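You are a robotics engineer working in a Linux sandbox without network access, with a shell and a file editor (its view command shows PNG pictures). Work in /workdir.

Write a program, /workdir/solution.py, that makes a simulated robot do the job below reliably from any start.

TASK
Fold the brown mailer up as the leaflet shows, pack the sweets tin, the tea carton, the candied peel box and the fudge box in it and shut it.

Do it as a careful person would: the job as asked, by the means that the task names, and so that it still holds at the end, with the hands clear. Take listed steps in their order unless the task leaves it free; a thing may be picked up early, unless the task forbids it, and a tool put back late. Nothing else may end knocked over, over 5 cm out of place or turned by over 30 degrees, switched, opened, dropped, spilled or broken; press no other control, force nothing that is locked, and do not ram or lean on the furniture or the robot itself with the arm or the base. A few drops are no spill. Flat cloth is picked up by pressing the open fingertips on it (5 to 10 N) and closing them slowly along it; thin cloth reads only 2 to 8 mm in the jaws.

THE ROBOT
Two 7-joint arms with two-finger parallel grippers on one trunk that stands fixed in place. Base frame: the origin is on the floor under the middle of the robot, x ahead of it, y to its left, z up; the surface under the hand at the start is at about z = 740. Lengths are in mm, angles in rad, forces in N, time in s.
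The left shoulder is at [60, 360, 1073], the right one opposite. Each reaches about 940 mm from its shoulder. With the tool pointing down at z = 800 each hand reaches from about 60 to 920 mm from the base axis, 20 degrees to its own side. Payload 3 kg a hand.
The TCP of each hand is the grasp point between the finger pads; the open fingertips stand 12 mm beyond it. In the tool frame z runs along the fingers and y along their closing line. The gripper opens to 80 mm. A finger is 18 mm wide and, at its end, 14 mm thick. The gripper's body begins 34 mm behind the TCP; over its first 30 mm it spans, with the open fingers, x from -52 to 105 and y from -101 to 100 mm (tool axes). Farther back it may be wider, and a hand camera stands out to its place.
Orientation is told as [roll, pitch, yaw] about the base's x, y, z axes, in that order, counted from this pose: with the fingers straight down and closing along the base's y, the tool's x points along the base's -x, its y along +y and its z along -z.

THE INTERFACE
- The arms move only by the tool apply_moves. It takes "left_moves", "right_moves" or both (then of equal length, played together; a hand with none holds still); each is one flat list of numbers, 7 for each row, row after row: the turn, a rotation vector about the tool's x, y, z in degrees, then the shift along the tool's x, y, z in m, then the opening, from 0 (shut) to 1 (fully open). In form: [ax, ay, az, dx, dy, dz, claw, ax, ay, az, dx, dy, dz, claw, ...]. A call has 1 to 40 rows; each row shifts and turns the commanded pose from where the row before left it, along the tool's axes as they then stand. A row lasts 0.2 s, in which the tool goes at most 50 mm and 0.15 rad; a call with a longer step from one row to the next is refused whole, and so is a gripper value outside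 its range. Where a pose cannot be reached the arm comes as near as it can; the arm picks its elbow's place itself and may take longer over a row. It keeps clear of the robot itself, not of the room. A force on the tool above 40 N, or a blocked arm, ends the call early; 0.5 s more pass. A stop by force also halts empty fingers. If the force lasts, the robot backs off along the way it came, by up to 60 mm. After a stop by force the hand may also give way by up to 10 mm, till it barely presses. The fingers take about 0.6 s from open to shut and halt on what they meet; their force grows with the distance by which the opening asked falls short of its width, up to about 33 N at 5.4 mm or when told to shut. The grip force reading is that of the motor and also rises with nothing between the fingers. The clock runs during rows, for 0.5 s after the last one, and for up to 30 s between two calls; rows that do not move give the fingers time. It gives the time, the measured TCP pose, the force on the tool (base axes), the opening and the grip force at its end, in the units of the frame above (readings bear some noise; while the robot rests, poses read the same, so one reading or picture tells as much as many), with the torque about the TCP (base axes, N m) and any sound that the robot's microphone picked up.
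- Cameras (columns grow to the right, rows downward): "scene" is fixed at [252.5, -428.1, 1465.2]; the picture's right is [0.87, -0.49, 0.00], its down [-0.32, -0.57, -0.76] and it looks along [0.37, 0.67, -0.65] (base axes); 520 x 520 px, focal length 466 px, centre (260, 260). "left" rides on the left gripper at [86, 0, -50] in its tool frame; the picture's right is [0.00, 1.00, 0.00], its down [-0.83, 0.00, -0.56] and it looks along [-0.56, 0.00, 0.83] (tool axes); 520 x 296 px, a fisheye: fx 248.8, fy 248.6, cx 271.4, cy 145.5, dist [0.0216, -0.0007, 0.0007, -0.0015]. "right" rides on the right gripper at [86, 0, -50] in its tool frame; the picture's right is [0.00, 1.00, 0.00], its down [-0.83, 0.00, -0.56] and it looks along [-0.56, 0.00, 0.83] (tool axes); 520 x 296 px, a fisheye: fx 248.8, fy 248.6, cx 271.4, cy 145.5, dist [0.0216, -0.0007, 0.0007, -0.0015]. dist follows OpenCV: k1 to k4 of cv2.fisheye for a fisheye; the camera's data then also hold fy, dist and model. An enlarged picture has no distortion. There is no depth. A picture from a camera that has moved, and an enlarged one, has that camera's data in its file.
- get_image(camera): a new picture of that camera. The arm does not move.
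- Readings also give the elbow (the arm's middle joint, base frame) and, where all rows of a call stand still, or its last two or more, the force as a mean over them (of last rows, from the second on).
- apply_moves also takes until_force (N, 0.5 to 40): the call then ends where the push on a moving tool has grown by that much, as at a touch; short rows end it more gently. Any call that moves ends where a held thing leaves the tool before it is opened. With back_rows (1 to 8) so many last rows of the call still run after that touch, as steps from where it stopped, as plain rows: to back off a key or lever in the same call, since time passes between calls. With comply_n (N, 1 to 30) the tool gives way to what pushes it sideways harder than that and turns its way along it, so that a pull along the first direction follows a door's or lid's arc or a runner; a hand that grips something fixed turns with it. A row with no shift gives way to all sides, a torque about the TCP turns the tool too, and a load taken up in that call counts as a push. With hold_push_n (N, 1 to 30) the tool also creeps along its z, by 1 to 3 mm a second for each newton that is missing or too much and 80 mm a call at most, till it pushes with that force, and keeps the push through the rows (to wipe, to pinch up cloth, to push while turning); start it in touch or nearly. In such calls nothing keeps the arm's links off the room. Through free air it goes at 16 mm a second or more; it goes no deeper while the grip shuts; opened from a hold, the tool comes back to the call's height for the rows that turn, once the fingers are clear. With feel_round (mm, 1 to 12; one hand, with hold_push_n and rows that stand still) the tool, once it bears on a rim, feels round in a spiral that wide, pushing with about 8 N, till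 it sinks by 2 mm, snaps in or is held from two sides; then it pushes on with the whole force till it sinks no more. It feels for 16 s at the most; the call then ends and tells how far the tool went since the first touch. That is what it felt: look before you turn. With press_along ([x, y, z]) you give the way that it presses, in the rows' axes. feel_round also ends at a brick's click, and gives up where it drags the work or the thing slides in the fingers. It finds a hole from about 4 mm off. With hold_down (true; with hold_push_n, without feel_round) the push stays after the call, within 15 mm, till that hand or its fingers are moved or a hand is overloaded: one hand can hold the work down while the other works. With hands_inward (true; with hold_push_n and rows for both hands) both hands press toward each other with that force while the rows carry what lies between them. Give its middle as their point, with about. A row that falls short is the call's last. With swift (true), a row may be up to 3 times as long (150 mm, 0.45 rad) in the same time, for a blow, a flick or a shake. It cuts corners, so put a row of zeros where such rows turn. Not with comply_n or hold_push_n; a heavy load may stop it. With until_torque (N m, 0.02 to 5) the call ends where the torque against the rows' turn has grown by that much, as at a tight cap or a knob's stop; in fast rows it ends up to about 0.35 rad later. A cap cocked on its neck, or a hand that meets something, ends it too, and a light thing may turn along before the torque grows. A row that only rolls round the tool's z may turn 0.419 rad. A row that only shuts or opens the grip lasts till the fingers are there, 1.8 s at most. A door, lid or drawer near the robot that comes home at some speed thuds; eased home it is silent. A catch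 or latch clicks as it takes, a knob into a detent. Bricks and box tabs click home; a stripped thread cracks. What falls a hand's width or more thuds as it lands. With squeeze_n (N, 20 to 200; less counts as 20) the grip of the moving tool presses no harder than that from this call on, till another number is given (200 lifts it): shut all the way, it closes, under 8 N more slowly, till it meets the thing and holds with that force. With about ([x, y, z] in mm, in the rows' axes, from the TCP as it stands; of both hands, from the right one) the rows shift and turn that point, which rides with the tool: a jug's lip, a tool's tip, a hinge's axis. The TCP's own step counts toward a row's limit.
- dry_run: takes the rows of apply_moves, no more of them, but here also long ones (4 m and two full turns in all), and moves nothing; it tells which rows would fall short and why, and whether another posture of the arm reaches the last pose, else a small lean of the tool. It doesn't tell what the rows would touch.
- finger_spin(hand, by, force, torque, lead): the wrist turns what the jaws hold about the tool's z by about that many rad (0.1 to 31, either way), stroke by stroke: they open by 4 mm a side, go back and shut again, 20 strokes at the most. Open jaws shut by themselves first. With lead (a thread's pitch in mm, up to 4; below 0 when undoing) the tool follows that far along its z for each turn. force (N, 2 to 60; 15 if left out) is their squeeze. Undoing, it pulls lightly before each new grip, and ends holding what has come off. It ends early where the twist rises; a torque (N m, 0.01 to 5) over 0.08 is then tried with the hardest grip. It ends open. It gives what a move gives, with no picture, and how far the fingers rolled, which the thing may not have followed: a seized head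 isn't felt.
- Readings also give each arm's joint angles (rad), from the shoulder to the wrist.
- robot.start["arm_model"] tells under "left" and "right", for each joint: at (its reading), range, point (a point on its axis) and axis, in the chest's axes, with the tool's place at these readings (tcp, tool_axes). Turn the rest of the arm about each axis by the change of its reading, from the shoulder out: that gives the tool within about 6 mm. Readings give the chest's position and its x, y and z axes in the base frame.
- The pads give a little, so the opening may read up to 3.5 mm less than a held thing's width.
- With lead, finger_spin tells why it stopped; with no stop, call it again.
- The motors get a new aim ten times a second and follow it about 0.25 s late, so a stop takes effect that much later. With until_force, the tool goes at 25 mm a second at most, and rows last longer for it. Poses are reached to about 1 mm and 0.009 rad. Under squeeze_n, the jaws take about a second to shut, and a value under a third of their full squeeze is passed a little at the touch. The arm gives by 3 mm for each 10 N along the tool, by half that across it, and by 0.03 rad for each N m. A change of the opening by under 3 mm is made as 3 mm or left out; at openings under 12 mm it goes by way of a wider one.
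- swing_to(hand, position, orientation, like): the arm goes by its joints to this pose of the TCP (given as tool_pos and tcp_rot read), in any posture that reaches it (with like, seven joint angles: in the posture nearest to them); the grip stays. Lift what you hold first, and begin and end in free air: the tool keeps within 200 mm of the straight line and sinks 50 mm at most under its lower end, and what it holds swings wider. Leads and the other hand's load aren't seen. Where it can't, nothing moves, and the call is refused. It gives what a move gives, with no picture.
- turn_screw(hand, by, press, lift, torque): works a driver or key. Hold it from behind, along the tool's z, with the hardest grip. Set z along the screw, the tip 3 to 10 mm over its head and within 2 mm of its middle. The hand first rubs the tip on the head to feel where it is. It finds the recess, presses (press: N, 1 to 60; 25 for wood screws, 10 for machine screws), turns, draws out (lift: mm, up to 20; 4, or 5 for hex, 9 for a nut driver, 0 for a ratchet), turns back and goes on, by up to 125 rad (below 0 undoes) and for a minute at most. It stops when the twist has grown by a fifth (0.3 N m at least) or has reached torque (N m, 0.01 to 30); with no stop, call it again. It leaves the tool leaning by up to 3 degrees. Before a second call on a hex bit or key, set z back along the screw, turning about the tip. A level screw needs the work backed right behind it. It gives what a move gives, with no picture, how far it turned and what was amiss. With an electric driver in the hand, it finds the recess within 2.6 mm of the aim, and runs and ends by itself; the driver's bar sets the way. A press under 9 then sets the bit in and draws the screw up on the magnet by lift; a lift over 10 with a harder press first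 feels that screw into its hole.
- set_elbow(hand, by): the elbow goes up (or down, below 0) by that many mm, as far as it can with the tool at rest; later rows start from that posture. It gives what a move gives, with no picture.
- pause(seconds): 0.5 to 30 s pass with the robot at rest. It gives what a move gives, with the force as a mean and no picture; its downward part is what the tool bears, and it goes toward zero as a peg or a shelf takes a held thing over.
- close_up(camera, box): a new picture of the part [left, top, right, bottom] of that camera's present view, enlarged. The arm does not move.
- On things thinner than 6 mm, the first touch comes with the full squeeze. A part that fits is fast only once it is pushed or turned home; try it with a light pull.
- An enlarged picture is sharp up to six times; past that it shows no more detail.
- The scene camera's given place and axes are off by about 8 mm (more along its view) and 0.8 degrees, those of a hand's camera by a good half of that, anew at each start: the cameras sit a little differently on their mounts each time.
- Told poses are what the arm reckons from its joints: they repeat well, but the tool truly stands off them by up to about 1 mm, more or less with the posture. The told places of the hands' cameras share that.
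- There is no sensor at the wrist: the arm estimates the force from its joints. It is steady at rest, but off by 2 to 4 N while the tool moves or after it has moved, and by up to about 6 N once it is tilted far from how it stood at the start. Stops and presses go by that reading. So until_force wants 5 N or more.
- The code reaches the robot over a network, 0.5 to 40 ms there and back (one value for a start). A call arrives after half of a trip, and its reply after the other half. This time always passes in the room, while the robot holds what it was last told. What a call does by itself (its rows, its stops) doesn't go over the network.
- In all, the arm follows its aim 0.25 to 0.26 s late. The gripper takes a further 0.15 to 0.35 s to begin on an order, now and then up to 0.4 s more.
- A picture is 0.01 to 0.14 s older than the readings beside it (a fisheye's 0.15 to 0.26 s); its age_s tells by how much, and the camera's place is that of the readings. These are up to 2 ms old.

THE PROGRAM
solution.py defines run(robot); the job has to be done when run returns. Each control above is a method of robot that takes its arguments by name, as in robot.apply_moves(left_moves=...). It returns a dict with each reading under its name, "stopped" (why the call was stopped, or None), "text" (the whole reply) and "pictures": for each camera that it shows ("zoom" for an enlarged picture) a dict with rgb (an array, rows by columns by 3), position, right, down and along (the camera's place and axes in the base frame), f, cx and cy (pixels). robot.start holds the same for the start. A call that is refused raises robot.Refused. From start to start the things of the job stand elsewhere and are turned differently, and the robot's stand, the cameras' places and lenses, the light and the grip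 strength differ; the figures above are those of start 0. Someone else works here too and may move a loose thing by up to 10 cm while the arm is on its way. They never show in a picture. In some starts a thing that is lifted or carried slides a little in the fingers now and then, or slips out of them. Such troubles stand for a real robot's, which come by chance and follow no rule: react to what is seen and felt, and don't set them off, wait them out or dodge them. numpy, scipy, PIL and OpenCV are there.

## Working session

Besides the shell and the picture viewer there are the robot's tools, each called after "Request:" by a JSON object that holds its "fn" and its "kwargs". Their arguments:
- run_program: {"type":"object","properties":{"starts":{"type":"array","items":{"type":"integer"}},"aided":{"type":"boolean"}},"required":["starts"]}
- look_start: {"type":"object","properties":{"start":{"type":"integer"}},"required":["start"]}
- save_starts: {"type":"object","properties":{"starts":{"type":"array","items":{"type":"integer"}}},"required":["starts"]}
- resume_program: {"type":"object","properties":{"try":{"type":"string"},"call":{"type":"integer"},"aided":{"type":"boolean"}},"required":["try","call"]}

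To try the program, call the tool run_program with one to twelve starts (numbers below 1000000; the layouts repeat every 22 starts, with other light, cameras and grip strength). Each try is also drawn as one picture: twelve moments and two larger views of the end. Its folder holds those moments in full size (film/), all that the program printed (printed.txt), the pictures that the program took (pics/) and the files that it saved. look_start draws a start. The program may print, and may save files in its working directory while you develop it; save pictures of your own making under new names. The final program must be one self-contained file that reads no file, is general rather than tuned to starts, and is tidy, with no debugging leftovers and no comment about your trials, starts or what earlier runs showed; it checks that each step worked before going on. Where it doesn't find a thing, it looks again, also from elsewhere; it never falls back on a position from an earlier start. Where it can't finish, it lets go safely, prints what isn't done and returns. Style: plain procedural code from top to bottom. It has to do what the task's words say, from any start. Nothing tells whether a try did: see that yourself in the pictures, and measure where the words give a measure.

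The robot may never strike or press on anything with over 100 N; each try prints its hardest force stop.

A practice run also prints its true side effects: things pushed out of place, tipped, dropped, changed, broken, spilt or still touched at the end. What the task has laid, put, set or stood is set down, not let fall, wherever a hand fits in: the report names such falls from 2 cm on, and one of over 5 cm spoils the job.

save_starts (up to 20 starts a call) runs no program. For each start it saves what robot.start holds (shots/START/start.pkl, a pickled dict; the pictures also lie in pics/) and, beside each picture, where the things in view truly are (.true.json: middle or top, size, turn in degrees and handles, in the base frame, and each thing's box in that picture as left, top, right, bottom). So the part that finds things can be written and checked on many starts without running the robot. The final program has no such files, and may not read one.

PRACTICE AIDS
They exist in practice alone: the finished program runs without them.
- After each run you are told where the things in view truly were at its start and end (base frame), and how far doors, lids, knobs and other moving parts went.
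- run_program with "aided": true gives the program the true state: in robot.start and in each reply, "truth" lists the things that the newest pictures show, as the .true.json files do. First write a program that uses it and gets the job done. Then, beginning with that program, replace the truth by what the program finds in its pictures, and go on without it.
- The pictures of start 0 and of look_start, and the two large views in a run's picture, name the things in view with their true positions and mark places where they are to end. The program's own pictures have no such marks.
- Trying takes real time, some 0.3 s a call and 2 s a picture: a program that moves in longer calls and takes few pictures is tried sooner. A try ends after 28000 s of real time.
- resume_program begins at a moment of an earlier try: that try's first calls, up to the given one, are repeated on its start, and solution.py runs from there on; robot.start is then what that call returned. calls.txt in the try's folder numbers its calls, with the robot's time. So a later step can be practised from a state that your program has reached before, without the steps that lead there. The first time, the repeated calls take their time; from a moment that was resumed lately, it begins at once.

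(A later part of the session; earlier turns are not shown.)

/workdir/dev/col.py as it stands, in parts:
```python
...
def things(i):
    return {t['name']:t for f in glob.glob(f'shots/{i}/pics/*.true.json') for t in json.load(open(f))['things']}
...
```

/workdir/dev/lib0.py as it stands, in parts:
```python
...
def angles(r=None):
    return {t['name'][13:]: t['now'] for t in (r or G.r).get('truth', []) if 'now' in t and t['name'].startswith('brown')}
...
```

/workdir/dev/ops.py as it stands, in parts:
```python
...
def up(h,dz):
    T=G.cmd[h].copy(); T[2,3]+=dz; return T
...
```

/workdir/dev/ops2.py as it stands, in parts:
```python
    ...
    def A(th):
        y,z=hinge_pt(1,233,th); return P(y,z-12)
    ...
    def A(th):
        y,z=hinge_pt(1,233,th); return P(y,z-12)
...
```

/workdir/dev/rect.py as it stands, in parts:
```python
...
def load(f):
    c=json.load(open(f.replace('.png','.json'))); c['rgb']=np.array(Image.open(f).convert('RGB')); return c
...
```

```bash
mkdir -p /workdir/src && cd /workdir && cat > src/a_head.py <<'EOF'
"""Folds the brown mailer as its leaflet shows, packs the four goods in it and shuts it.

Lengths are in mm and angles in degrees, but for the arms' joints (rad). The mailer's frame has its origin
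on the table under the middle of its base, x toward its right side wall, y toward its lid and z up.
"""
from types import SimpleNamespace

import cv2
import numpy as np
from scipy import ndimage
from scipy.spatial.transform import Rotation

TABLE = 740.0
HANDS = ('left', 'right')
OTHER = {'left': 'right', 'right': 'left'}
SIDE = {'left': -1, 'right': 1}
DOWN = np.diag([-1.0, 1.0, -1.0])

# Length, width and height of each of the goods, and its colour as log(red / green), log(blue / green).
GOODS = {
    'sweets tin': ((70, 46, 20), (0.12, -1.1)),
    'tea carton': ((76, 46, 20), (-0.40, -0.55)),
    'candied peel box': ((76, 44, 19), (0.42, -0.50)),
    'fudge box': ((72, 44, 20), (-0.27, 0.30)),
}
TABLE_HUE = np.array([-0.045, 0.03])
CARD_HUE = np.array([0.16, -0.255])

# The flat blank. Each panel has a parent, a point and the axis of its crease, and an outline.
PANELS = {
    'base': (None, (0, 0), (0, 0), [(-93, -59), (93, -59), (93, 59), (-93, 59)]),
    'front wall': ('base', (0, -59), (-1, 0), [(-90, -120.5), (90, -120.5), (90, -59), (-90, -59)]),
    'back wall': ('base', (0, 59), (1, 0), [(-90, 59), (90, 59), (90, 122), (-90, 122)]),
    'lid': ('back wall', (0, 122), (1, 0), [(-82, 122), (82, 122), (82, 237), (-82, 237)]),
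    'tuck': ('lid', (0, 237), (1, 0), [(-77.5, 237), (77.5, 237), (77.5, 272), (71, 288), (55, 294),
                                       (-55, 294), (-71, 288), (-77.5, 272)]),
}
RIGHT_PANELS = {
    'front ear': ('front wall', 90, [(90, -118.5), (118, -116.5), (143.5, -103), (143.5, -65), (140, -61.5),
                                     (90, -61.5)]),
    'back ear': ('back wall', 90, [(90, 61.5), (140, 61.5), (143.5, 65), (143.5, 104), (118, 117.5), (90, 120)]),
    'outer wall': ('base', 93, [(93, -60.5), (156, -60.5), (156, 60.5), (93, 60.5)]),
    'wall top': ('outer wall', 156, [(156, -58), (163, -58), (163, 58), (156, 58)]),
    'inner wall': ('wall top', 163, [(163, -56), (222, -53), (222, 53), (163, 56)]),
    'wing': ('lid', 82, [(82, 124), (93, 142), (102, 152), (114, 162), (135.5, 174), (135.5, 212), (82, 231)]),
}
PANELS.update({
    f'{hand} {name}': (f'{hand} {parent}' if parent in RIGHT_PANELS else parent, (side * x, 0), (0, -side),
                       [(side * u, v) for u, v in outline][::side])
    for hand, side in SIDE.items() for name, (parent, x, outline) in RIGHT_PANELS.items()})

S = SimpleNamespace()


class Trouble(Exception):
    """A step did not go as it should."""


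# ---------------------------------------------------------------- geometry

def cs(angle):
    return np.cos(np.radians(angle)), np.sin(np.radians(angle))


def turn(axis, angle):
    """Rotation matrix about a unit axis."""
    c, s = cs(angle)
    x, y, z = axis
    cross = np.array([[0, -z, y], [z, 0, -x], [-y, x, 0]])
    return np.eye(3) + s * cross + (1 - c) * cross @ cross


def rx(angle):
    return turn((1, 0, 0), angle)


def ry(angle):
    return turn((0, 1, 0), angle)


def rz(angle):
    return turn((0, 0, 1), angle)


def frame(rotation, origin):
    T = np.eye(4)
    T[:3, :3], T[:3, 3] = rotation, origin
    return T


def flat(x, y, yaw):
    """A frame that lies on the table."""
    return frame(rz(yaw), (x, y, TABLE))


def pivot(point, rotation):
    point = np.array(point, float)
    return frame(rotation, point - rotation @ point)


def carry(T, points):
    return np.asarray(points, float) @ T[:3, :3].T + T[:3, 3]


def seen_from(T, points):
    return (np.asarray(points, float) - T[:3, 3]) @ T[:3, :3]


def unit(vectors):
    return vectors / (np.linalg.norm(vectors, axis=-1, keepdims=True) + 1e-9)


def wrap(angle, period=360):
    return (angle + period / 2) % period - period / 2


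def blend(A, B, t):
    spin = Rotation.from_matrix(A[:3, :3].T @ B[:3, :3]).as_rotvec()
    return frame(A[:3, :3] @ Rotation.from_rotvec(spin * t).as_matrix(), A[:3, 3] * (1 - t) + B[:3, 3] * t)


def steps_between(A, B, step, spin):
    angle = np.arccos(np.clip((np.trace(A[:3, :3].T @ B[:3, :3]) - 1) / 2, -1, 1))
    return max(1, int(np.ceil(max(np.linalg.norm(A[:3, 3] - B[:3, 3]) / step, angle / spin) - 1e-3)))


def slab(outline, half):
    """A flat piece: points along its outline with their tangents, and the half planes of its hull."""
    corners = np.array(outline, float)
    points, tangents = [], []
    for a, b in zip(corners, np.roll(corners, -1, 0)):
        n = max(1, int(np.linalg.norm(b - a) / 5))
        points += [[*(a + (b - a) * (i + 0.5) / n), half] for i in range(n)]
        tangents += [[*unit(b - a), 0]] * n
    hull = cv2.convexHull(corners.astype(np.float32))[:, 0].astype(float)
    normals = unit(np.roll(hull, -1, 0) - hull)[:, ::-1] * (1, -1)
    return SimpleNamespace(points=np.array(points), tangents=np.array(tangents), half=half, corners=corners,
                           normals=normals, limits=(normals * hull).sum(1))


SLABS = {name: slab(panel[3], 1.5) for name, panel in PANELS.items()}
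SLABS.update({name: slab(np.array([(-1, -1), (1, -1), (1, 1), (-1, 1)]) * size[:2] / 2, size[2] / 2)
              for name, (size, _) in GOODS.items()})


def pieces(state):
    """The frames of a thing's flat pieces. A state holds its name, its place and its creases' angles."""
    root = frame(rz(state['yaw']), (state['x'], state['y'], TABLE + state.get('z', 0)))
    if state['name'] in GOODS:
        return {state['name']: root}
    frames = {}
    for name, (parent, point, axis, _) in PANELS.items():
        frames[name] = frames[parent] if parent else root
        if state.get(name):
            frames[name] = frames[name] @ pivot((*point, 1.5), turn((*axis, 0), state[name]))
    return frames


EOF
cat > src/c_see.py <<'EOF'
# ---------------------------------------------------------------- pictures

def make_view(camera, picture):
    """A picture with its colours split into hue, set right for the camera's cast, and brightness."""
    log = np.log(picture['rgb'].astype(np.float32) + 8)
    hue = cv2.GaussianBlur(log[..., (0, 2)] - log[..., 1:2], (0, 0), 0.6)
    light = log.mean(2)
    if camera not in S.cast:
        S.cast[camera] = np.median(hue[(np.abs(hue).max(2) < 0.22) & (light > 4.1)], 0) - TABLE_HUE / 4
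    usable = cv2.erode((light > 2.7).astype(np.float32), np.ones((3, 3)))
    if camera in HANDS:
        for u, v, reach in ((picture['cx'] + k * (18 + 1.2 * S.gap[camera]), 243, 40) for k in (-1, 1)):
            cv2.circle(usable, (int(u), v), reach, 0, -1)
        usable[245:] = 0
    return SimpleNamespace(camera=camera, picture=picture, hue=(hue - S.cast[camera]).astype(np.float32),
                           light=light, usable=usable, likeness={},
                           axes=np.array([picture[k] for k in ('right', 'down', 'along')]).T)


def likeness(view, name):
    """How much each pixel has the colour of the card or of one of the goods, from 0 to 1."""
    if name not in view.likeness:
        line = (GOODS[name][1] if name in GOODS else CARD_HUE) - TABLE_HUE
        size = np.linalg.norm(line)
        along = (view.hue - TABLE_HUE) @ line / size ** 2
        across = np.abs((view.hue - TABLE_HUE) @ (line[1], -line[0])) / size ** 2
        if name in GOODS:
            like = np.clip(along / 0.6, 0, 1) * np.clip(3 - 8 * across / (np.abs(along) + 0.2), 0, 1)
        else:
            like = np.clip(np.minimum(along, 6 - 2.5 * along), 0, 1) * np.clip(3 - 6 * across, 0, 1)
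        view.likeness[name] = like.astype(np.float32)
    return view.likeness[name]


def eye(view, mounts=None):
    """The camera's frame, with the error of its mount taken out."""
    error = (mounts or S.mounts)[view.camera]
    T = frame(view.axes, view.picture['position'])
    return T @ frame(rx(error[3]) @ ry(error[4]) @ rz(error[5]), error[:3])


def project(view, points, mounts=None):
    picture = view.picture
    p = seen_from(eye(view, mounts), points)
    radius = np.hypot(p[..., 0], p[..., 1]) + 1e-9
    angle = np.arctan2(radius, p[..., 2])
    if picture.get('model') == 'fisheye':
        bent = np.minimum(angle, 1.5)
        bent = bent * (1 + sum(k * bent ** (2 * i + 2) for i, k in enumerate(picture['dist'])))
    else:
        bent = np.tan(np.minimum(angle, 1.5))
    focal = np.array([picture['f'], picture.get('fy', picture['f'])])
    return p[..., :2] * (bent / radius)[..., None] * focal + (picture['cx'] - 0.5, picture['cy'] - 0.5)


def sample(image, pixels):
    return cv2.remap(image, np.atleast_3d(pixels).reshape(len(pixels), -1, 2).astype(np.float32), None,
                     cv2.INTER_LINEAR)


def first_hit(frames, origin, rays):
    """For each ray, how far it goes till it meets one of the pieces."""
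    nearest = np.full(len(rays), np.inf)
    for name, T in frames.items():
        piece = SLABS[name]
        start, ways = seen_from(T, origin), rays @ T[:3, :3]
        far = (piece.half - start[2]) / np.where(np.abs(ways[:, 2]) < 1e-6, 1e-6, ways[:, 2])
        inside = ((start[:2] + far[:, None] * ways[:, :2]) @ piece.normals.T < piece.limits + 0.5).all(1)
        nearest = np.where(inside & (far > 0), np.minimum(nearest, far), nearest)
    return nearest


def rim(view, state, only=None):
    """The edges of a thing as a view would show them: points, outward ways, and which are its silhouette."""
    frames = pieces(state)
    origin = eye(view)[:3, 3]
    names, local, points, ways = [], [], [], []
    for name in only or frames:
        piece, T = SLABS[name], frames[name]
        start = seen_from(T, origin)
        way = unit(np.cross(piece.tangents, piece.points - start))
        way *= np.sign(np.cross(piece.tangents, (0, 0, 1))[:, None] @ way[..., None] + 1e-9)[:, 0]
        edge = piece.points + np.sign(way) * (0, 0, piece.half)
        names += [name] * len(edge)
        local.append(edge)
        points.append(carry(T, edge))
        ways.append(way @ T[:3, :3].T)
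    names, local, points, ways = np.array(names), np.vstack(local), np.vstack(points), np.vstack(ways)
    depth = np.linalg.norm(points - origin, axis=1)
    pixels = project(view, points)
    across = project(view, points + ways) - pixels
    scale = np.linalg.norm(across, axis=1)
    beyond = first_hit(frames, origin, unit(points + 4 * ways - origin))
    shown = (first_hit(frames, origin, unit(points - origin)) > depth - 6) & (scale > 0.05)
    shown &= sample(view.usable, pixels)[:, 0] > 0.9
    return SimpleNamespace(names=names[shown], local=local[shown], pixels=pixels[shown], scale=scale[shown],
                           across=unit(across[shown]), free=np.isinf(beyond[shown]),
                           step=np.abs(beyond - depth)[shown] > 12)


def measure(view, state, reach):
    """Where the picture has the silhouette's edges, searched within reach of where the state puts them."""
    edges = rim(view, state)
    pixels, across, scale = edges.pixels[edges.free], edges.across[edges.free], edges.scale[edges.free]
    if not len(pixels):
        return None
    span = np.maximum(reach * scale, 2.5)[:, None]
    offsets = np.arange(-int(span.max()) - 4, int(span.max()) + 5)
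    along = pixels[:, None] + offsets[:, None] * across[:, None]
    profile = sample(likeness(view, state['name']), along)
    drop = ndimage.correlate1d(profile, np.array([1, 1, 1, 0, -1, -1, -1]) / 3, mode='nearest')
    drop *= ndimage.minimum_filter1d(sample(view.usable, along), 7) > 0.9
    best = np.argmax(drop * np.exp(-0.5 * (offsets / span) ** 2) * (np.abs(offsets) <= span), 1)
    best = np.clip(best, 1, len(offsets) - 2)
    a, b, c = (drop[np.arange(len(best)), best + k] for k in (-1, 0, 1))
    shift = offsets[best] + np.clip(0.5 * (a - c) / np.minimum(a - 2 * b + c, -1e-3), -0.5, 0.5)
    return SimpleNamespace(view=view, names=edges.names[edges.free], local=edges.local[edges.free], scale=scale,
                           across=across, found=pixels + shift[:, None] * across, weight=np.where(b > 0.2, b, 0))


def misfit(marks, state, mounts):
    """How many pixels each measured edge lies off the model."""
    frames = pieces(state)
    errors = []
    for mark in marks:
        points = np.zeros_like(mark.local)
        for name, T in frames.items():
            points[mark.names == name] = carry(T, mark.local[mark.names == name])
        errors.append(((project(mark.view, points, mounts) - mark.found) * mark.across).sum(1))
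    return np.concatenate(errors)


def fit(views, state, spread, reaches=(12, 6, 3, 2), cameras=()):
    """Fits a thing's outline to the pictures. Spread names what is free, and how uncertain it is.

    The mounts of the given cameras are fitted along with it. Gives the new state and how many mm of the
    outline the pictures bear out, with the share of the outline in view that this is.
    """
    keys = list(spread)
    sigma = np.concatenate([list(spread.values())] + [[6] * 3 + [0.6] * 3 if camera == 'scene' else
                                                      [3] * 3 + [0.3] * 3 for camera in cameras])

    def unpack(x):
        values = x * sigma
        mounts = dict(zip(cameras, values[len(keys):].reshape(-1, 6)))
        return {**state, **{key: state.get(key, 0) + v for key, v in zip(keys, values)}}, {**S.mounts, **mounts}

    x = np.concatenate([np.zeros(len(keys))] + [S.mounts[camera] for camera in cameras]) / sigma
    for reach in reaches:
        now, S.mounts = unpack(x)
        marks = [mark for mark in (measure(view, now, reach) for view in views) if mark]
        if not marks:
            return state, 0, 0
        weight, scale = (np.concatenate([getattr(mark, key) for mark in marks]) for key in ('weight', 'scale'))
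        error = misfit(marks, *unpack(x))
        slope = np.array([misfit(marks, *unpack(x + 0.01 * e)) - error for e in np.eye(len(x))]).T / 0.01
        for _ in range(4):
            trust = weight / (1 + (error / np.maximum(0.7, reach * scale / 3)) ** 2) / 9
            change = -np.linalg.solve(slope.T * trust @ slope + np.eye(len(x)), slope.T @ (trust * error) + x)
            x, error = x + change, error + slope @ change
    now, S.mounts = unpack(x)
    good = (weight > 0) & (np.abs(error) < np.maximum(1.2, 1.5 * scale))
    return now, 5 * good.sum(), good.mean()


def table_grid(T, x_range, y_range, cell, z=0):
    """Points over a part of the table, as rows along the frame's x and columns along its y."""
    x, y = np.meshgrid(np.arange(*x_range, cell), np.arange(*y_range, cell), indexing='ij')
    return carry(T, np.dstack([x, y, np.full(x.shape, z)]))


def from_above(views, images, points):
    """The mean of the views' images at the given points, and how many views show each point."""
    total = count = 0
    for view, image in zip(views, images):
        pixels = project(view, points)
        shown = sample(view.usable, pixels) > 0.9
        total, count = total + shown * sample(image.astype(np.float32), pixels), count + shown
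    return total / np.maximum(count, 1), count


def footprint(state, T, x_range, y_range, cell):
    """A mask of what a thing covers, on the grid of table_grid."""
    mask = np.zeros((len(np.arange(*x_range, cell)), len(np.arange(*y_range, cell))), np.uint8)
    for name, piece in pieces(state).items():
        corners = SLABS[name].corners
        corners = seen_from(T, carry(piece, np.c_[corners, np.zeros(len(corners))]))[:, :2]
        cv2.fillPoly(mask, [np.int32(16 * (corners - (x_range[0], y_range[0]))[:, ::-1] / cell)], 1, shift=4)
    return mask


def search_blank(views):
    """The place where the flat blank's outline best matches the card colour, anywhere in front of the robot."""
    cell, half, x_range, y_range = 6, 330, (-100, 1350), (-1050, 1050)
    base = flat(0, 0, 0)
    card, count = from_above(views, [likeness(view, 'mailer') ** 2 for view in views],
                             table_grid(base, x_range, y_range, cell, 3))
    card = ((card - 0.5) * (count > 0)).astype(np.float32)
    best = -np.inf
    for yaw in range(0, 360, 4):
        state = dict(name='mailer', x=0, y=0, yaw=yaw)
        mask = footprint(state, base, (-half, half), (-half, half), cell)
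        template = 2.0 * mask - cv2.dilate(mask, np.ones((11, 11)))
        _, score, _, (j, i) = cv2.minMaxLoc(cv2.matchTemplate(card, template.astype(np.float32), cv2.TM_CCORR))
        if score > best:
            best = score
            found = {**state, 'x': x_range[0] + half + i * cell, 'y': y_range[0] + half + j * cell, 'yaw': wrap(yaw)}
    return found


EOF
cat > dev/v1.py <<'EOF'
import sys,pickle,json,glob,time; sys.path.insert(0,'dev')
for f in ('a_head','c_see'): exec(open(f'src/{f}.py').read())
from PIL import Image
from col import things
np.set_printoptions(precision=1,suppress=True,linewidth=200)
def draw(v,state,k=2):
    im=cv2.resize(v.picture['rgb'],None,fx=k,fy=k,interpolation=cv2.INTER_CUBIC); e=rim(v,state)
    for p,f,s in zip(e.pixels,e.free,e.step):
        if f or s: cv2.circle(im,tuple(np.round((p+0.5)*k-0.5).astype(int).tolist()),1,(255,0,0) if f else (0,0,255),-1)
    return im
def reset():
    S.cast={}; S.mounts={c:np.zeros(6) for c in('left','right','scene')}; S.gap={'left':80,'right':80}
if __name__=='__main__':
  ims=[]
  for i in range(20):
    s=pickle.load(open(f'shots/{i}/start.pkl','rb')); m=things(i)['brown mailer']; reset(); t0=time.time()
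    V=[make_view(c,s['pictures'][c]) for c in('left','right','scene')]
    st=search_blank(V); t1=time.time(); e0=np.array([st['x']-m['centre'][0],st['y']-m['centre'][1],wrap(st['yaw']-m['yaw'])])
    st,n,q=fit(V,st,dict(x=30,y=30,yaw=10),(30,20,12,6,3,2),('left','right','scene'))
    print(i,e0,np.array([st['x']-m['centre'][0],st['y']-m['centre'][1],wrap(st['yaw']-m['yaw'])]),n,round(q,2),f'{t1-t0:.1f} {time.time()-t1:.1f}',*S.mounts.values())
    if i in(0,7): ims.append(np.hstack([draw(v,st) for v in V[:2]]))
  Image.fromarray(np.vstack(ims)).save('pics/a.png')
EOF
python3 dev/v1.py
```

```text
0 [ 2.  6. -2.] [ 2.7  0.6 -0.5] 3990 0.87 0.4 0.2 [-0.7  0.2 -1.9 -0.  -0.2 -0.2] [ 1.5  1.6  0.3 -0.2  0.  -0. ] [-0.7 -2.9 -7.   0.2  0.1  0.1]
1 [0. 5. 0.] [-0.2  3.2 -0.7] 3335 0.84 0.3 0.2 [ 0.1 -1.2  0.5  0.   0.   0.2] [-0.   3.9 -3.6 -0.3  0.1 -0. ] [-0.   0.9 -4.   0.1  0.2 -0.1]
2 [ 3.  9. -1.] [-2.1  5.3 -0.1] 3325 0.82 0.4 0.4 [ 3.6 -0.4 -0.7 -0.1  0.2 -0. ] [-3.6 -1.3  4.9  0.1 -0.5 -0.1] [-3.7 -1.4 -2.2 -0.  -0.6  0.2]
3 [-1. -5.  2.] [ 2.6 -0.7  0.4] 3695 0.86 0.3 0.2 [ 1.9  1.6  2.5 -0.2  0.3 -0. ] [-1.1 -1.4 -2.4 -0.   0.  -0. ] [ 0.3  1.7 -3.3 -0.   0.1  0.3]
4 [0. 6. 2.] [1.2 1.3 0.3] 3570 0.86 0.4 0.2 [-0.4  0.1 -0.9 -0.1 -0.1 -0. ] [ 1.3  0.9 -0.4 -0.2  0.1  0. ] [-0.8  0.3 -4.1 -0.4 -0.3  0.2]
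5 [-12.   1.  -2.] [-4.4  0.3  0. ] 3475 0.8 0.2 0.2 [ 0.3 -1.7 -0.2 -0.   0.   0.1] [-0.8 -1.7  4.  -0.1 -0.1  0. ] [ 1.6 -2.   2.   0.4  0.4  0.1]
6 [-3. -3.  1.] [0.6 0.2 0.4] 3335 0.82 0.3 0.3 [ 1.   1.1  5.5  0.   0.3 -0. ] [-1.  -1.5 -6.1  0.1  0.2 -0. ] [ 2.5  1.9  2.3  0.2  0.6 -0.3]
7 [ 4. -5.  0.] [ 2.9 -4.9 -0. ] 3655 0.85 0.4 0.4 [-0.3  1.2 -3.5 -0.2 -0.3 -0. ] [ 0.8  0.2  1.9  0.1  0.1 -0.1] [-0.   2.1 -0.5 -0.1 -0.5  0.6]
8 [-3. -1. -2.] [-3.3  3.7 -0.4] 3355 0.82 0.2 0.2 [-1.2 -0.5  2.1 -0.   0.1  0.1] [ 0.1 -2.4  2.7 -0.  -0.2  0. ] [-3.2  3.4  3.3 -0.5 -0.8 -0.6]
9 [-4.  1. -2.] [-1.3 -0.2 -1.1] 3390 0.86 0.2 0.2 [-1.6 -0.4 -2.2 -0.1 -0.2  0.1] [ 1.6 -0.3  3.5 -0.1  0.  -0. ] [-0.7  0.8  0.6 -0.2  0.1 -0.4]
10 [-4. -4. -1.] [-3.5 -3.4 -0.3] 3280 0.72 0.2 0.2 [-1.4 -3.  -0.8 -0.  -0.1  0.3] [ 0.2 -3.   8.1  0.3  0.   0. ] [ 0.8 -1.5  6.6  0.1 -0.  -0.2]
11 [-5. -8.  1.] [ 0.1 -3.2 -0.4] 3095 0.77 0.2 0.3 [-1.3  1.3  2.9 -0.2  0.1 -0. ] [ 1.1 -2.4 -0.6  0.   0.1 -0.1] [-2.   0.6  0.  -0.2  0.   0.1]
12 [-10.  -8.   1.] [ 5.3  2.6 -0.4] 3415 0.86 0.2 0.2 [-0.5  1.8 -3.3 -0.2 -0.4 -0.3] [-0.6  1.  -1.5 -0.1 -0.2  0. ] [-2.9  2.3 -2.2 -0.1 -0.9 -0.3]
13 [9. 3. 1.] [ 5.6 -2.4 -0.1] 2695 0.68 0.2 0.2 [-0.5 -2.3 -0.3  0.3 -0.1  0. ] [ 1.   4.6 -3.1 -0.2  0.1 -0. ] [ 1.5  0.9  6.  -0.   0.3  0.6]
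14 [ 2.  8. -3.] [-3.2  0.8 -0.5] 3720 0.83 0.2 0.2 [ 1.6 -0.7  4.   0.   0.4  0. ] [-0.5 -0.6  2.1 -0.1 -0.1 -0.1] [-5.4  2.3 -8.8 -0.4 -0.7  0.2]
15 [-8.  7.  0.] [-0.4 -2.1  0.4] 3205 0.82 0.2 0.2 [-2.2 -1.  -0.8  0.  -0.2  0. ] [ 3.9  1.7 -2.2 -0.2  0.3  0. ] [ 1.3 -6.   6.5  1.1  0.3  0.5]
16 [ 7. -5.  1.] [ 3.3 -7.5 -0.3] 2755 0.8 0.2 0.2 [ 1.4 -0.6  2.3  0.1  0.3  0. ] [-1.7 -0.2 -1.3  0.  -0.1 -0.1] [-0.7 -0.7  0.8 -0.1  0.1  0.6]
17 [ 0. -2.  1.] [-1.9 -3.8 -0.1] 3470 0.85 0.2 0.2 [-2.5 -0.6  2.4  0.   0.1  0. ] [ 2.4 -1.4  1.2 -0.   0.1 -0.1] [-1.3  1.8  1.4 -0.6 -0.1  0.6]
18 [-5.  0.  0.] [ 1.7 -1.9 -0.6] 3535 0.79 0.2 0.2 [-0.7  2.   0.4 -0.1 -0.  -0.2] [ 1.2  1.  -3.2 -0.1  0.1  0.3] [  3.1   0.6 -10.4   0.2   0.4  -0.6]
19 [-2.  5. -1.] [-0.3 -2.  -0.2] 3265 0.74 0.2 0.2 [ 2.7 -3.6 -0.3  0.1  0.1  0.3] [-2.9 -2.   6.8  0.2 -0.3 -0.1] [ 3.3 -0.5  2.5 -0.2  0.4 -0.1]
```

```bash
cd /workdir; ls; ls dev src; wc -l dev/*.py src/*.py; cat src/a_head.py
```

```text
__pycache__
dev
pics
runs
shots
solution.py
src
start0
dev:
arm.py
col.py
e1.py
e10.py
e11.py
e12.py
e13.py
e14.py
e15.py
e16.py
e17.py
e18.py
e2.py
e3.py
e4.py
e5.py
e6.py
e7.py
e8.py
e9.py
f1.py
f10.py
f11.py
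f12.py
f2.py
f3.py
f4.py
f5.py
f6.py
f7.py
f8.py
f9.py
g1.py
g2.py
g3.py
g4.py
geo.py
items.py
jl.py
k1.py
k2.py
kin.py
lay.py
lib0.py
mk.sh
ops.py
ops2.py
ops3.py
ops4.py
rect.py
top.py
top2.py
v1.py
wall.py

src:
a_head.py
c_see.py
    67 dev/arm.py
    24 dev/col.py
    18 dev/e1.py
    21 dev/e10.py
    22 dev/e11.py
     5 dev/e12.py
    15 dev/e13.py
     8 dev/e14.py
     4 dev/e15.py
    13 dev/e16.py
    27 dev/e17.py
     8 dev/e18.py
    23 dev/e2.py
    26 dev/e3.py
    26 dev/e4.py
    30 dev/e5.py
    23 dev/e6.py
    22 dev/e7.py
    28 dev/e8.py
     7 dev/e9.py
    17 dev/f1.py
    13 dev/f10.py
     5 dev/f11.py
    14 dev/f12.py
    16 dev/f2.py
    10 dev/f3.py
     9 dev/f4.py
    13 dev/f5.py
    35 dev/f6.py
    14 dev/f7.py
    22 dev/f8.py
     9 dev/f9.py
    34 dev/g1.py
    36 dev/g2.py
    36 dev/g3.py
     9 dev/g4.py
    63 dev/geo.py
    15 dev/items.py
     5 dev/jl.py
    10 dev/k1.py
     6 dev/k2.py
    29 dev/kin.py
    12 dev/lay.py
   128 dev/lib0.py
   237 dev/ops.py
    96 dev/ops2.py
   175 dev/ops3.py
    49 dev/ops4.py
    24 dev/rect.py
    15 dev/top.py
    13 dev/top2.py
    22 dev/v1.py
    15 dev/wall.py
   158 src/a_head.py
   210 src/c_see.py
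  1991 total
"""Folds the brown mailer as its leaflet shows, packs the four goods in it and shuts it.

Lengths are in mm and angles in degrees, but for the arms' joints (rad). The mailer's frame has its origin
on the table under the middle of its base, x toward its right side wall, y toward its lid and z up.
"""
from types import SimpleNamespace

import cv2
import numpy as np
from scipy import ndimage
from scipy.spatial.transform import Rotation

TABLE = 740.0
HANDS = ('left', 'right')
OTHER = {'left': 'right', 'right': 'left'}
SIDE = {'left': -1, 'right': 1}
DOWN = np.diag([-1.0, 1.0, -1.0])

# Length, width and height of each of the goods, and its colour as log(red / green), log(blue / green).
GOODS = {
    'sweets tin': ((70, 46, 20), (0.12, -1.1)),
    'tea carton': ((76, 46, 20), (-0.40, -0.55)),
    'candied peel box': ((76, 44, 19), (0.42, -0.50)),
    'fudge box': ((72, 44, 20), (-0.27, 0.30)),
}
TABLE_HUE = np.array([-0.045, 0.03])
CARD_HUE = np.array([0.16, -0.255])

# The flat blank. Each panel has a parent, a point and the axis of its crease, and an outline.
PANELS = {
    'base': (None, (0, 0), (0, 0), [(-93, -59), (93, -59), (93, 59), (-93, 59)]),
    'front wall': ('base', (0, -59), (-1, 0), [(-90, -120.5), (90, -120.5), (90, -59), (-90, -59)]),
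    'back wall': ('base', (0, 59), (1, 0), [(-90, 59), (90, 59), (90, 122), (-90, 122)]),
    'lid': ('back wall', (0, 122), (1, 0), [(-82, 122), (82, 122), (82, 237), (-82, 237)]),
    'tuck': ('lid', (0, 237), (1, 0), [(-77.5, 237), (77.5, 237), (77.5, 272), (71, 288), (55, 294),
                                       (-55, 294), (-71, 288), (-77.5, 272)]),
}
RIGHT_PANELS = {
    'front ear': ('front wall', 90, [(90, -118.5), (118, -116.5), (143.5, -103), (143.5, -65), (140, -61.5),
                                     (90, -61.5)]),
    'back ear': ('back wall', 90, [(90, 61.5), (140, 61.5), (143.5, 65), (143.5, 104), (118, 117.5), (90, 120)]),
    'outer wall': ('base', 93, [(93, -60.5), (156, -60.5), (156, 60.5), (93, 60.5)]),
    'wall top': ('outer wall', 156, [(156, -58), (163, -58), (163, 58), (156, 58)]),
    'inner wall': ('wall top', 163, [(163, -56), (222, -53), (222, 53), (163, 56)]),
    'wing': ('lid', 82, [(82, 124), (93, 142), (102, 152), (114, 162), (135.5, 174), (135.5, 212), (82, 231)]),
}
PANELS.update({
    f'{hand} {name}': (f'{hand} {parent}' if parent in RIGHT_PANELS else parent, (side * x, 0), (0, -side),
                       [(side * u, v) for u, v in outline][::side])
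    for hand, side in SIDE.items() for name, (parent, x, outline) in RIGHT_PANELS.items()})

S = SimpleNamespace()


class Trouble(Exception):
    """A step did not go as it should."""


# ---------------------------------------------------------------- geometry

def cs(angle):
    return np.cos(np.radians(angle)), np.sin(np.radians(angle))


def turn(axis, angle):
    """Rotation matrix about a unit axis."""
    c, s = cs(angle)
    x, y, z = axis
    cross = np.array([[0, -z, y], [z, 0, -x], [-y, x, 0]])
    return np.eye(3) + s * cross + (1 - c) * cross @ cross


def rx(angle):
    return turn((1, 0, 0), angle)


def ry(angle):
    return turn((0, 1, 0), angle)


def rz(angle):
    return turn((0, 0, 1), angle)


def frame(rotation, origin):
    T = np.eye(4)
    T[:3, :3], T[:3, 3] = rotation, origin
    return T


def flat(x, y, yaw):
    """A frame that lies on the table."""
    return frame(rz(yaw), (x, y, TABLE))


def pivot(point, rotation):
    point = np.array(point, float)
    return frame(rotation, point - rotation @ point)


def carry(T, points):
    return np.asarray(points, float) @ T[:3, :3].T + T[:3, 3]


def seen_from(T, points):
    return (np.asarray(points, float) - T[:3, 3]) @ T[:3, :3]


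def unit(vectors):
    return vectors / (np.linalg.norm(vectors, axis=-1, keepdims=True) + 1e-9)


def wrap(angle, period=360):
    return (angle + period / 2) % period - period / 2


def blend(A, B, t):
    spin = Rotation.from_matrix(A[:3, :3].T @ B[:3, :3]).as_rotvec()
    return frame(A[:3, :3] @ Rotation.from_rotvec(spin * t).as_matrix(), A[:3, 3] * (1 - t) + B[:3, 3] * t)


def steps_between(A, B, step, spin):
    angle = np.arccos(np.clip((np.trace(A[:3, :3].T @ B[:3, :3]) - 1) / 2, -1, 1))
    return max(1, int(np.ceil(max(np.linalg.norm(A[:3, 3] - B[:3, 3]) / step, angle / spin) - 1e-3)))


def slab(outline, half):
    """A flat piece: points along its outline with their tangents, and the half planes of its hull."""
    corners = np.array(outline, float)
    points, tangents = [], []
    for a, b in zip(corners, np.roll(corners, -1, 0)):
        n = max(1, int(np.linalg.norm(b - a) / 5))
        points += [[*(a + (b - a) * (i + 0.5) / n), half] for i in range(n)]
        tangents += [[*unit(b - a), 0]] * n
    hull = cv2.convexHull(corners.astype(np.float32))[:, 0].astype(float)
    normals = unit(np.roll(hull, -1, 0) - hull)[:, ::-1] * (1, -1)
    return SimpleNamespace(points=np.array(points), tangents=np.array(tangents), half=half, corners=corners,
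                           normals=normals, limits=(normals * hull).sum(1))


SLABS = {name: slab(panel[3], 1.5) for name, panel in PANELS.items()}
SLABS.update({name: slab(np.array([(-1, -1), (1, -1), (1, 1), (-1, 1)]) * size[:2] / 2, size[2] / 2)
              for name, (size, _) in GOODS.items()})


def pieces(state):
    """The frames of a thing's flat pieces. A state holds its name, its place and its creases' angles."""
    root = frame(rz(state['yaw']), (state['x'], state['y'], TABLE + state.get('z', 0)))
    if state['name'] in GOODS:
        return {state['name']: root}
    frames = {}
    for name, (parent, point, axis, _) in PANELS.items():
        frames[name] = frames[parent] if parent else root
        if state.get(name):
            frames[name] = frames[name] @ pivot((*point, 1.5), turn((*axis, 0), state[name]))
    return frames
```

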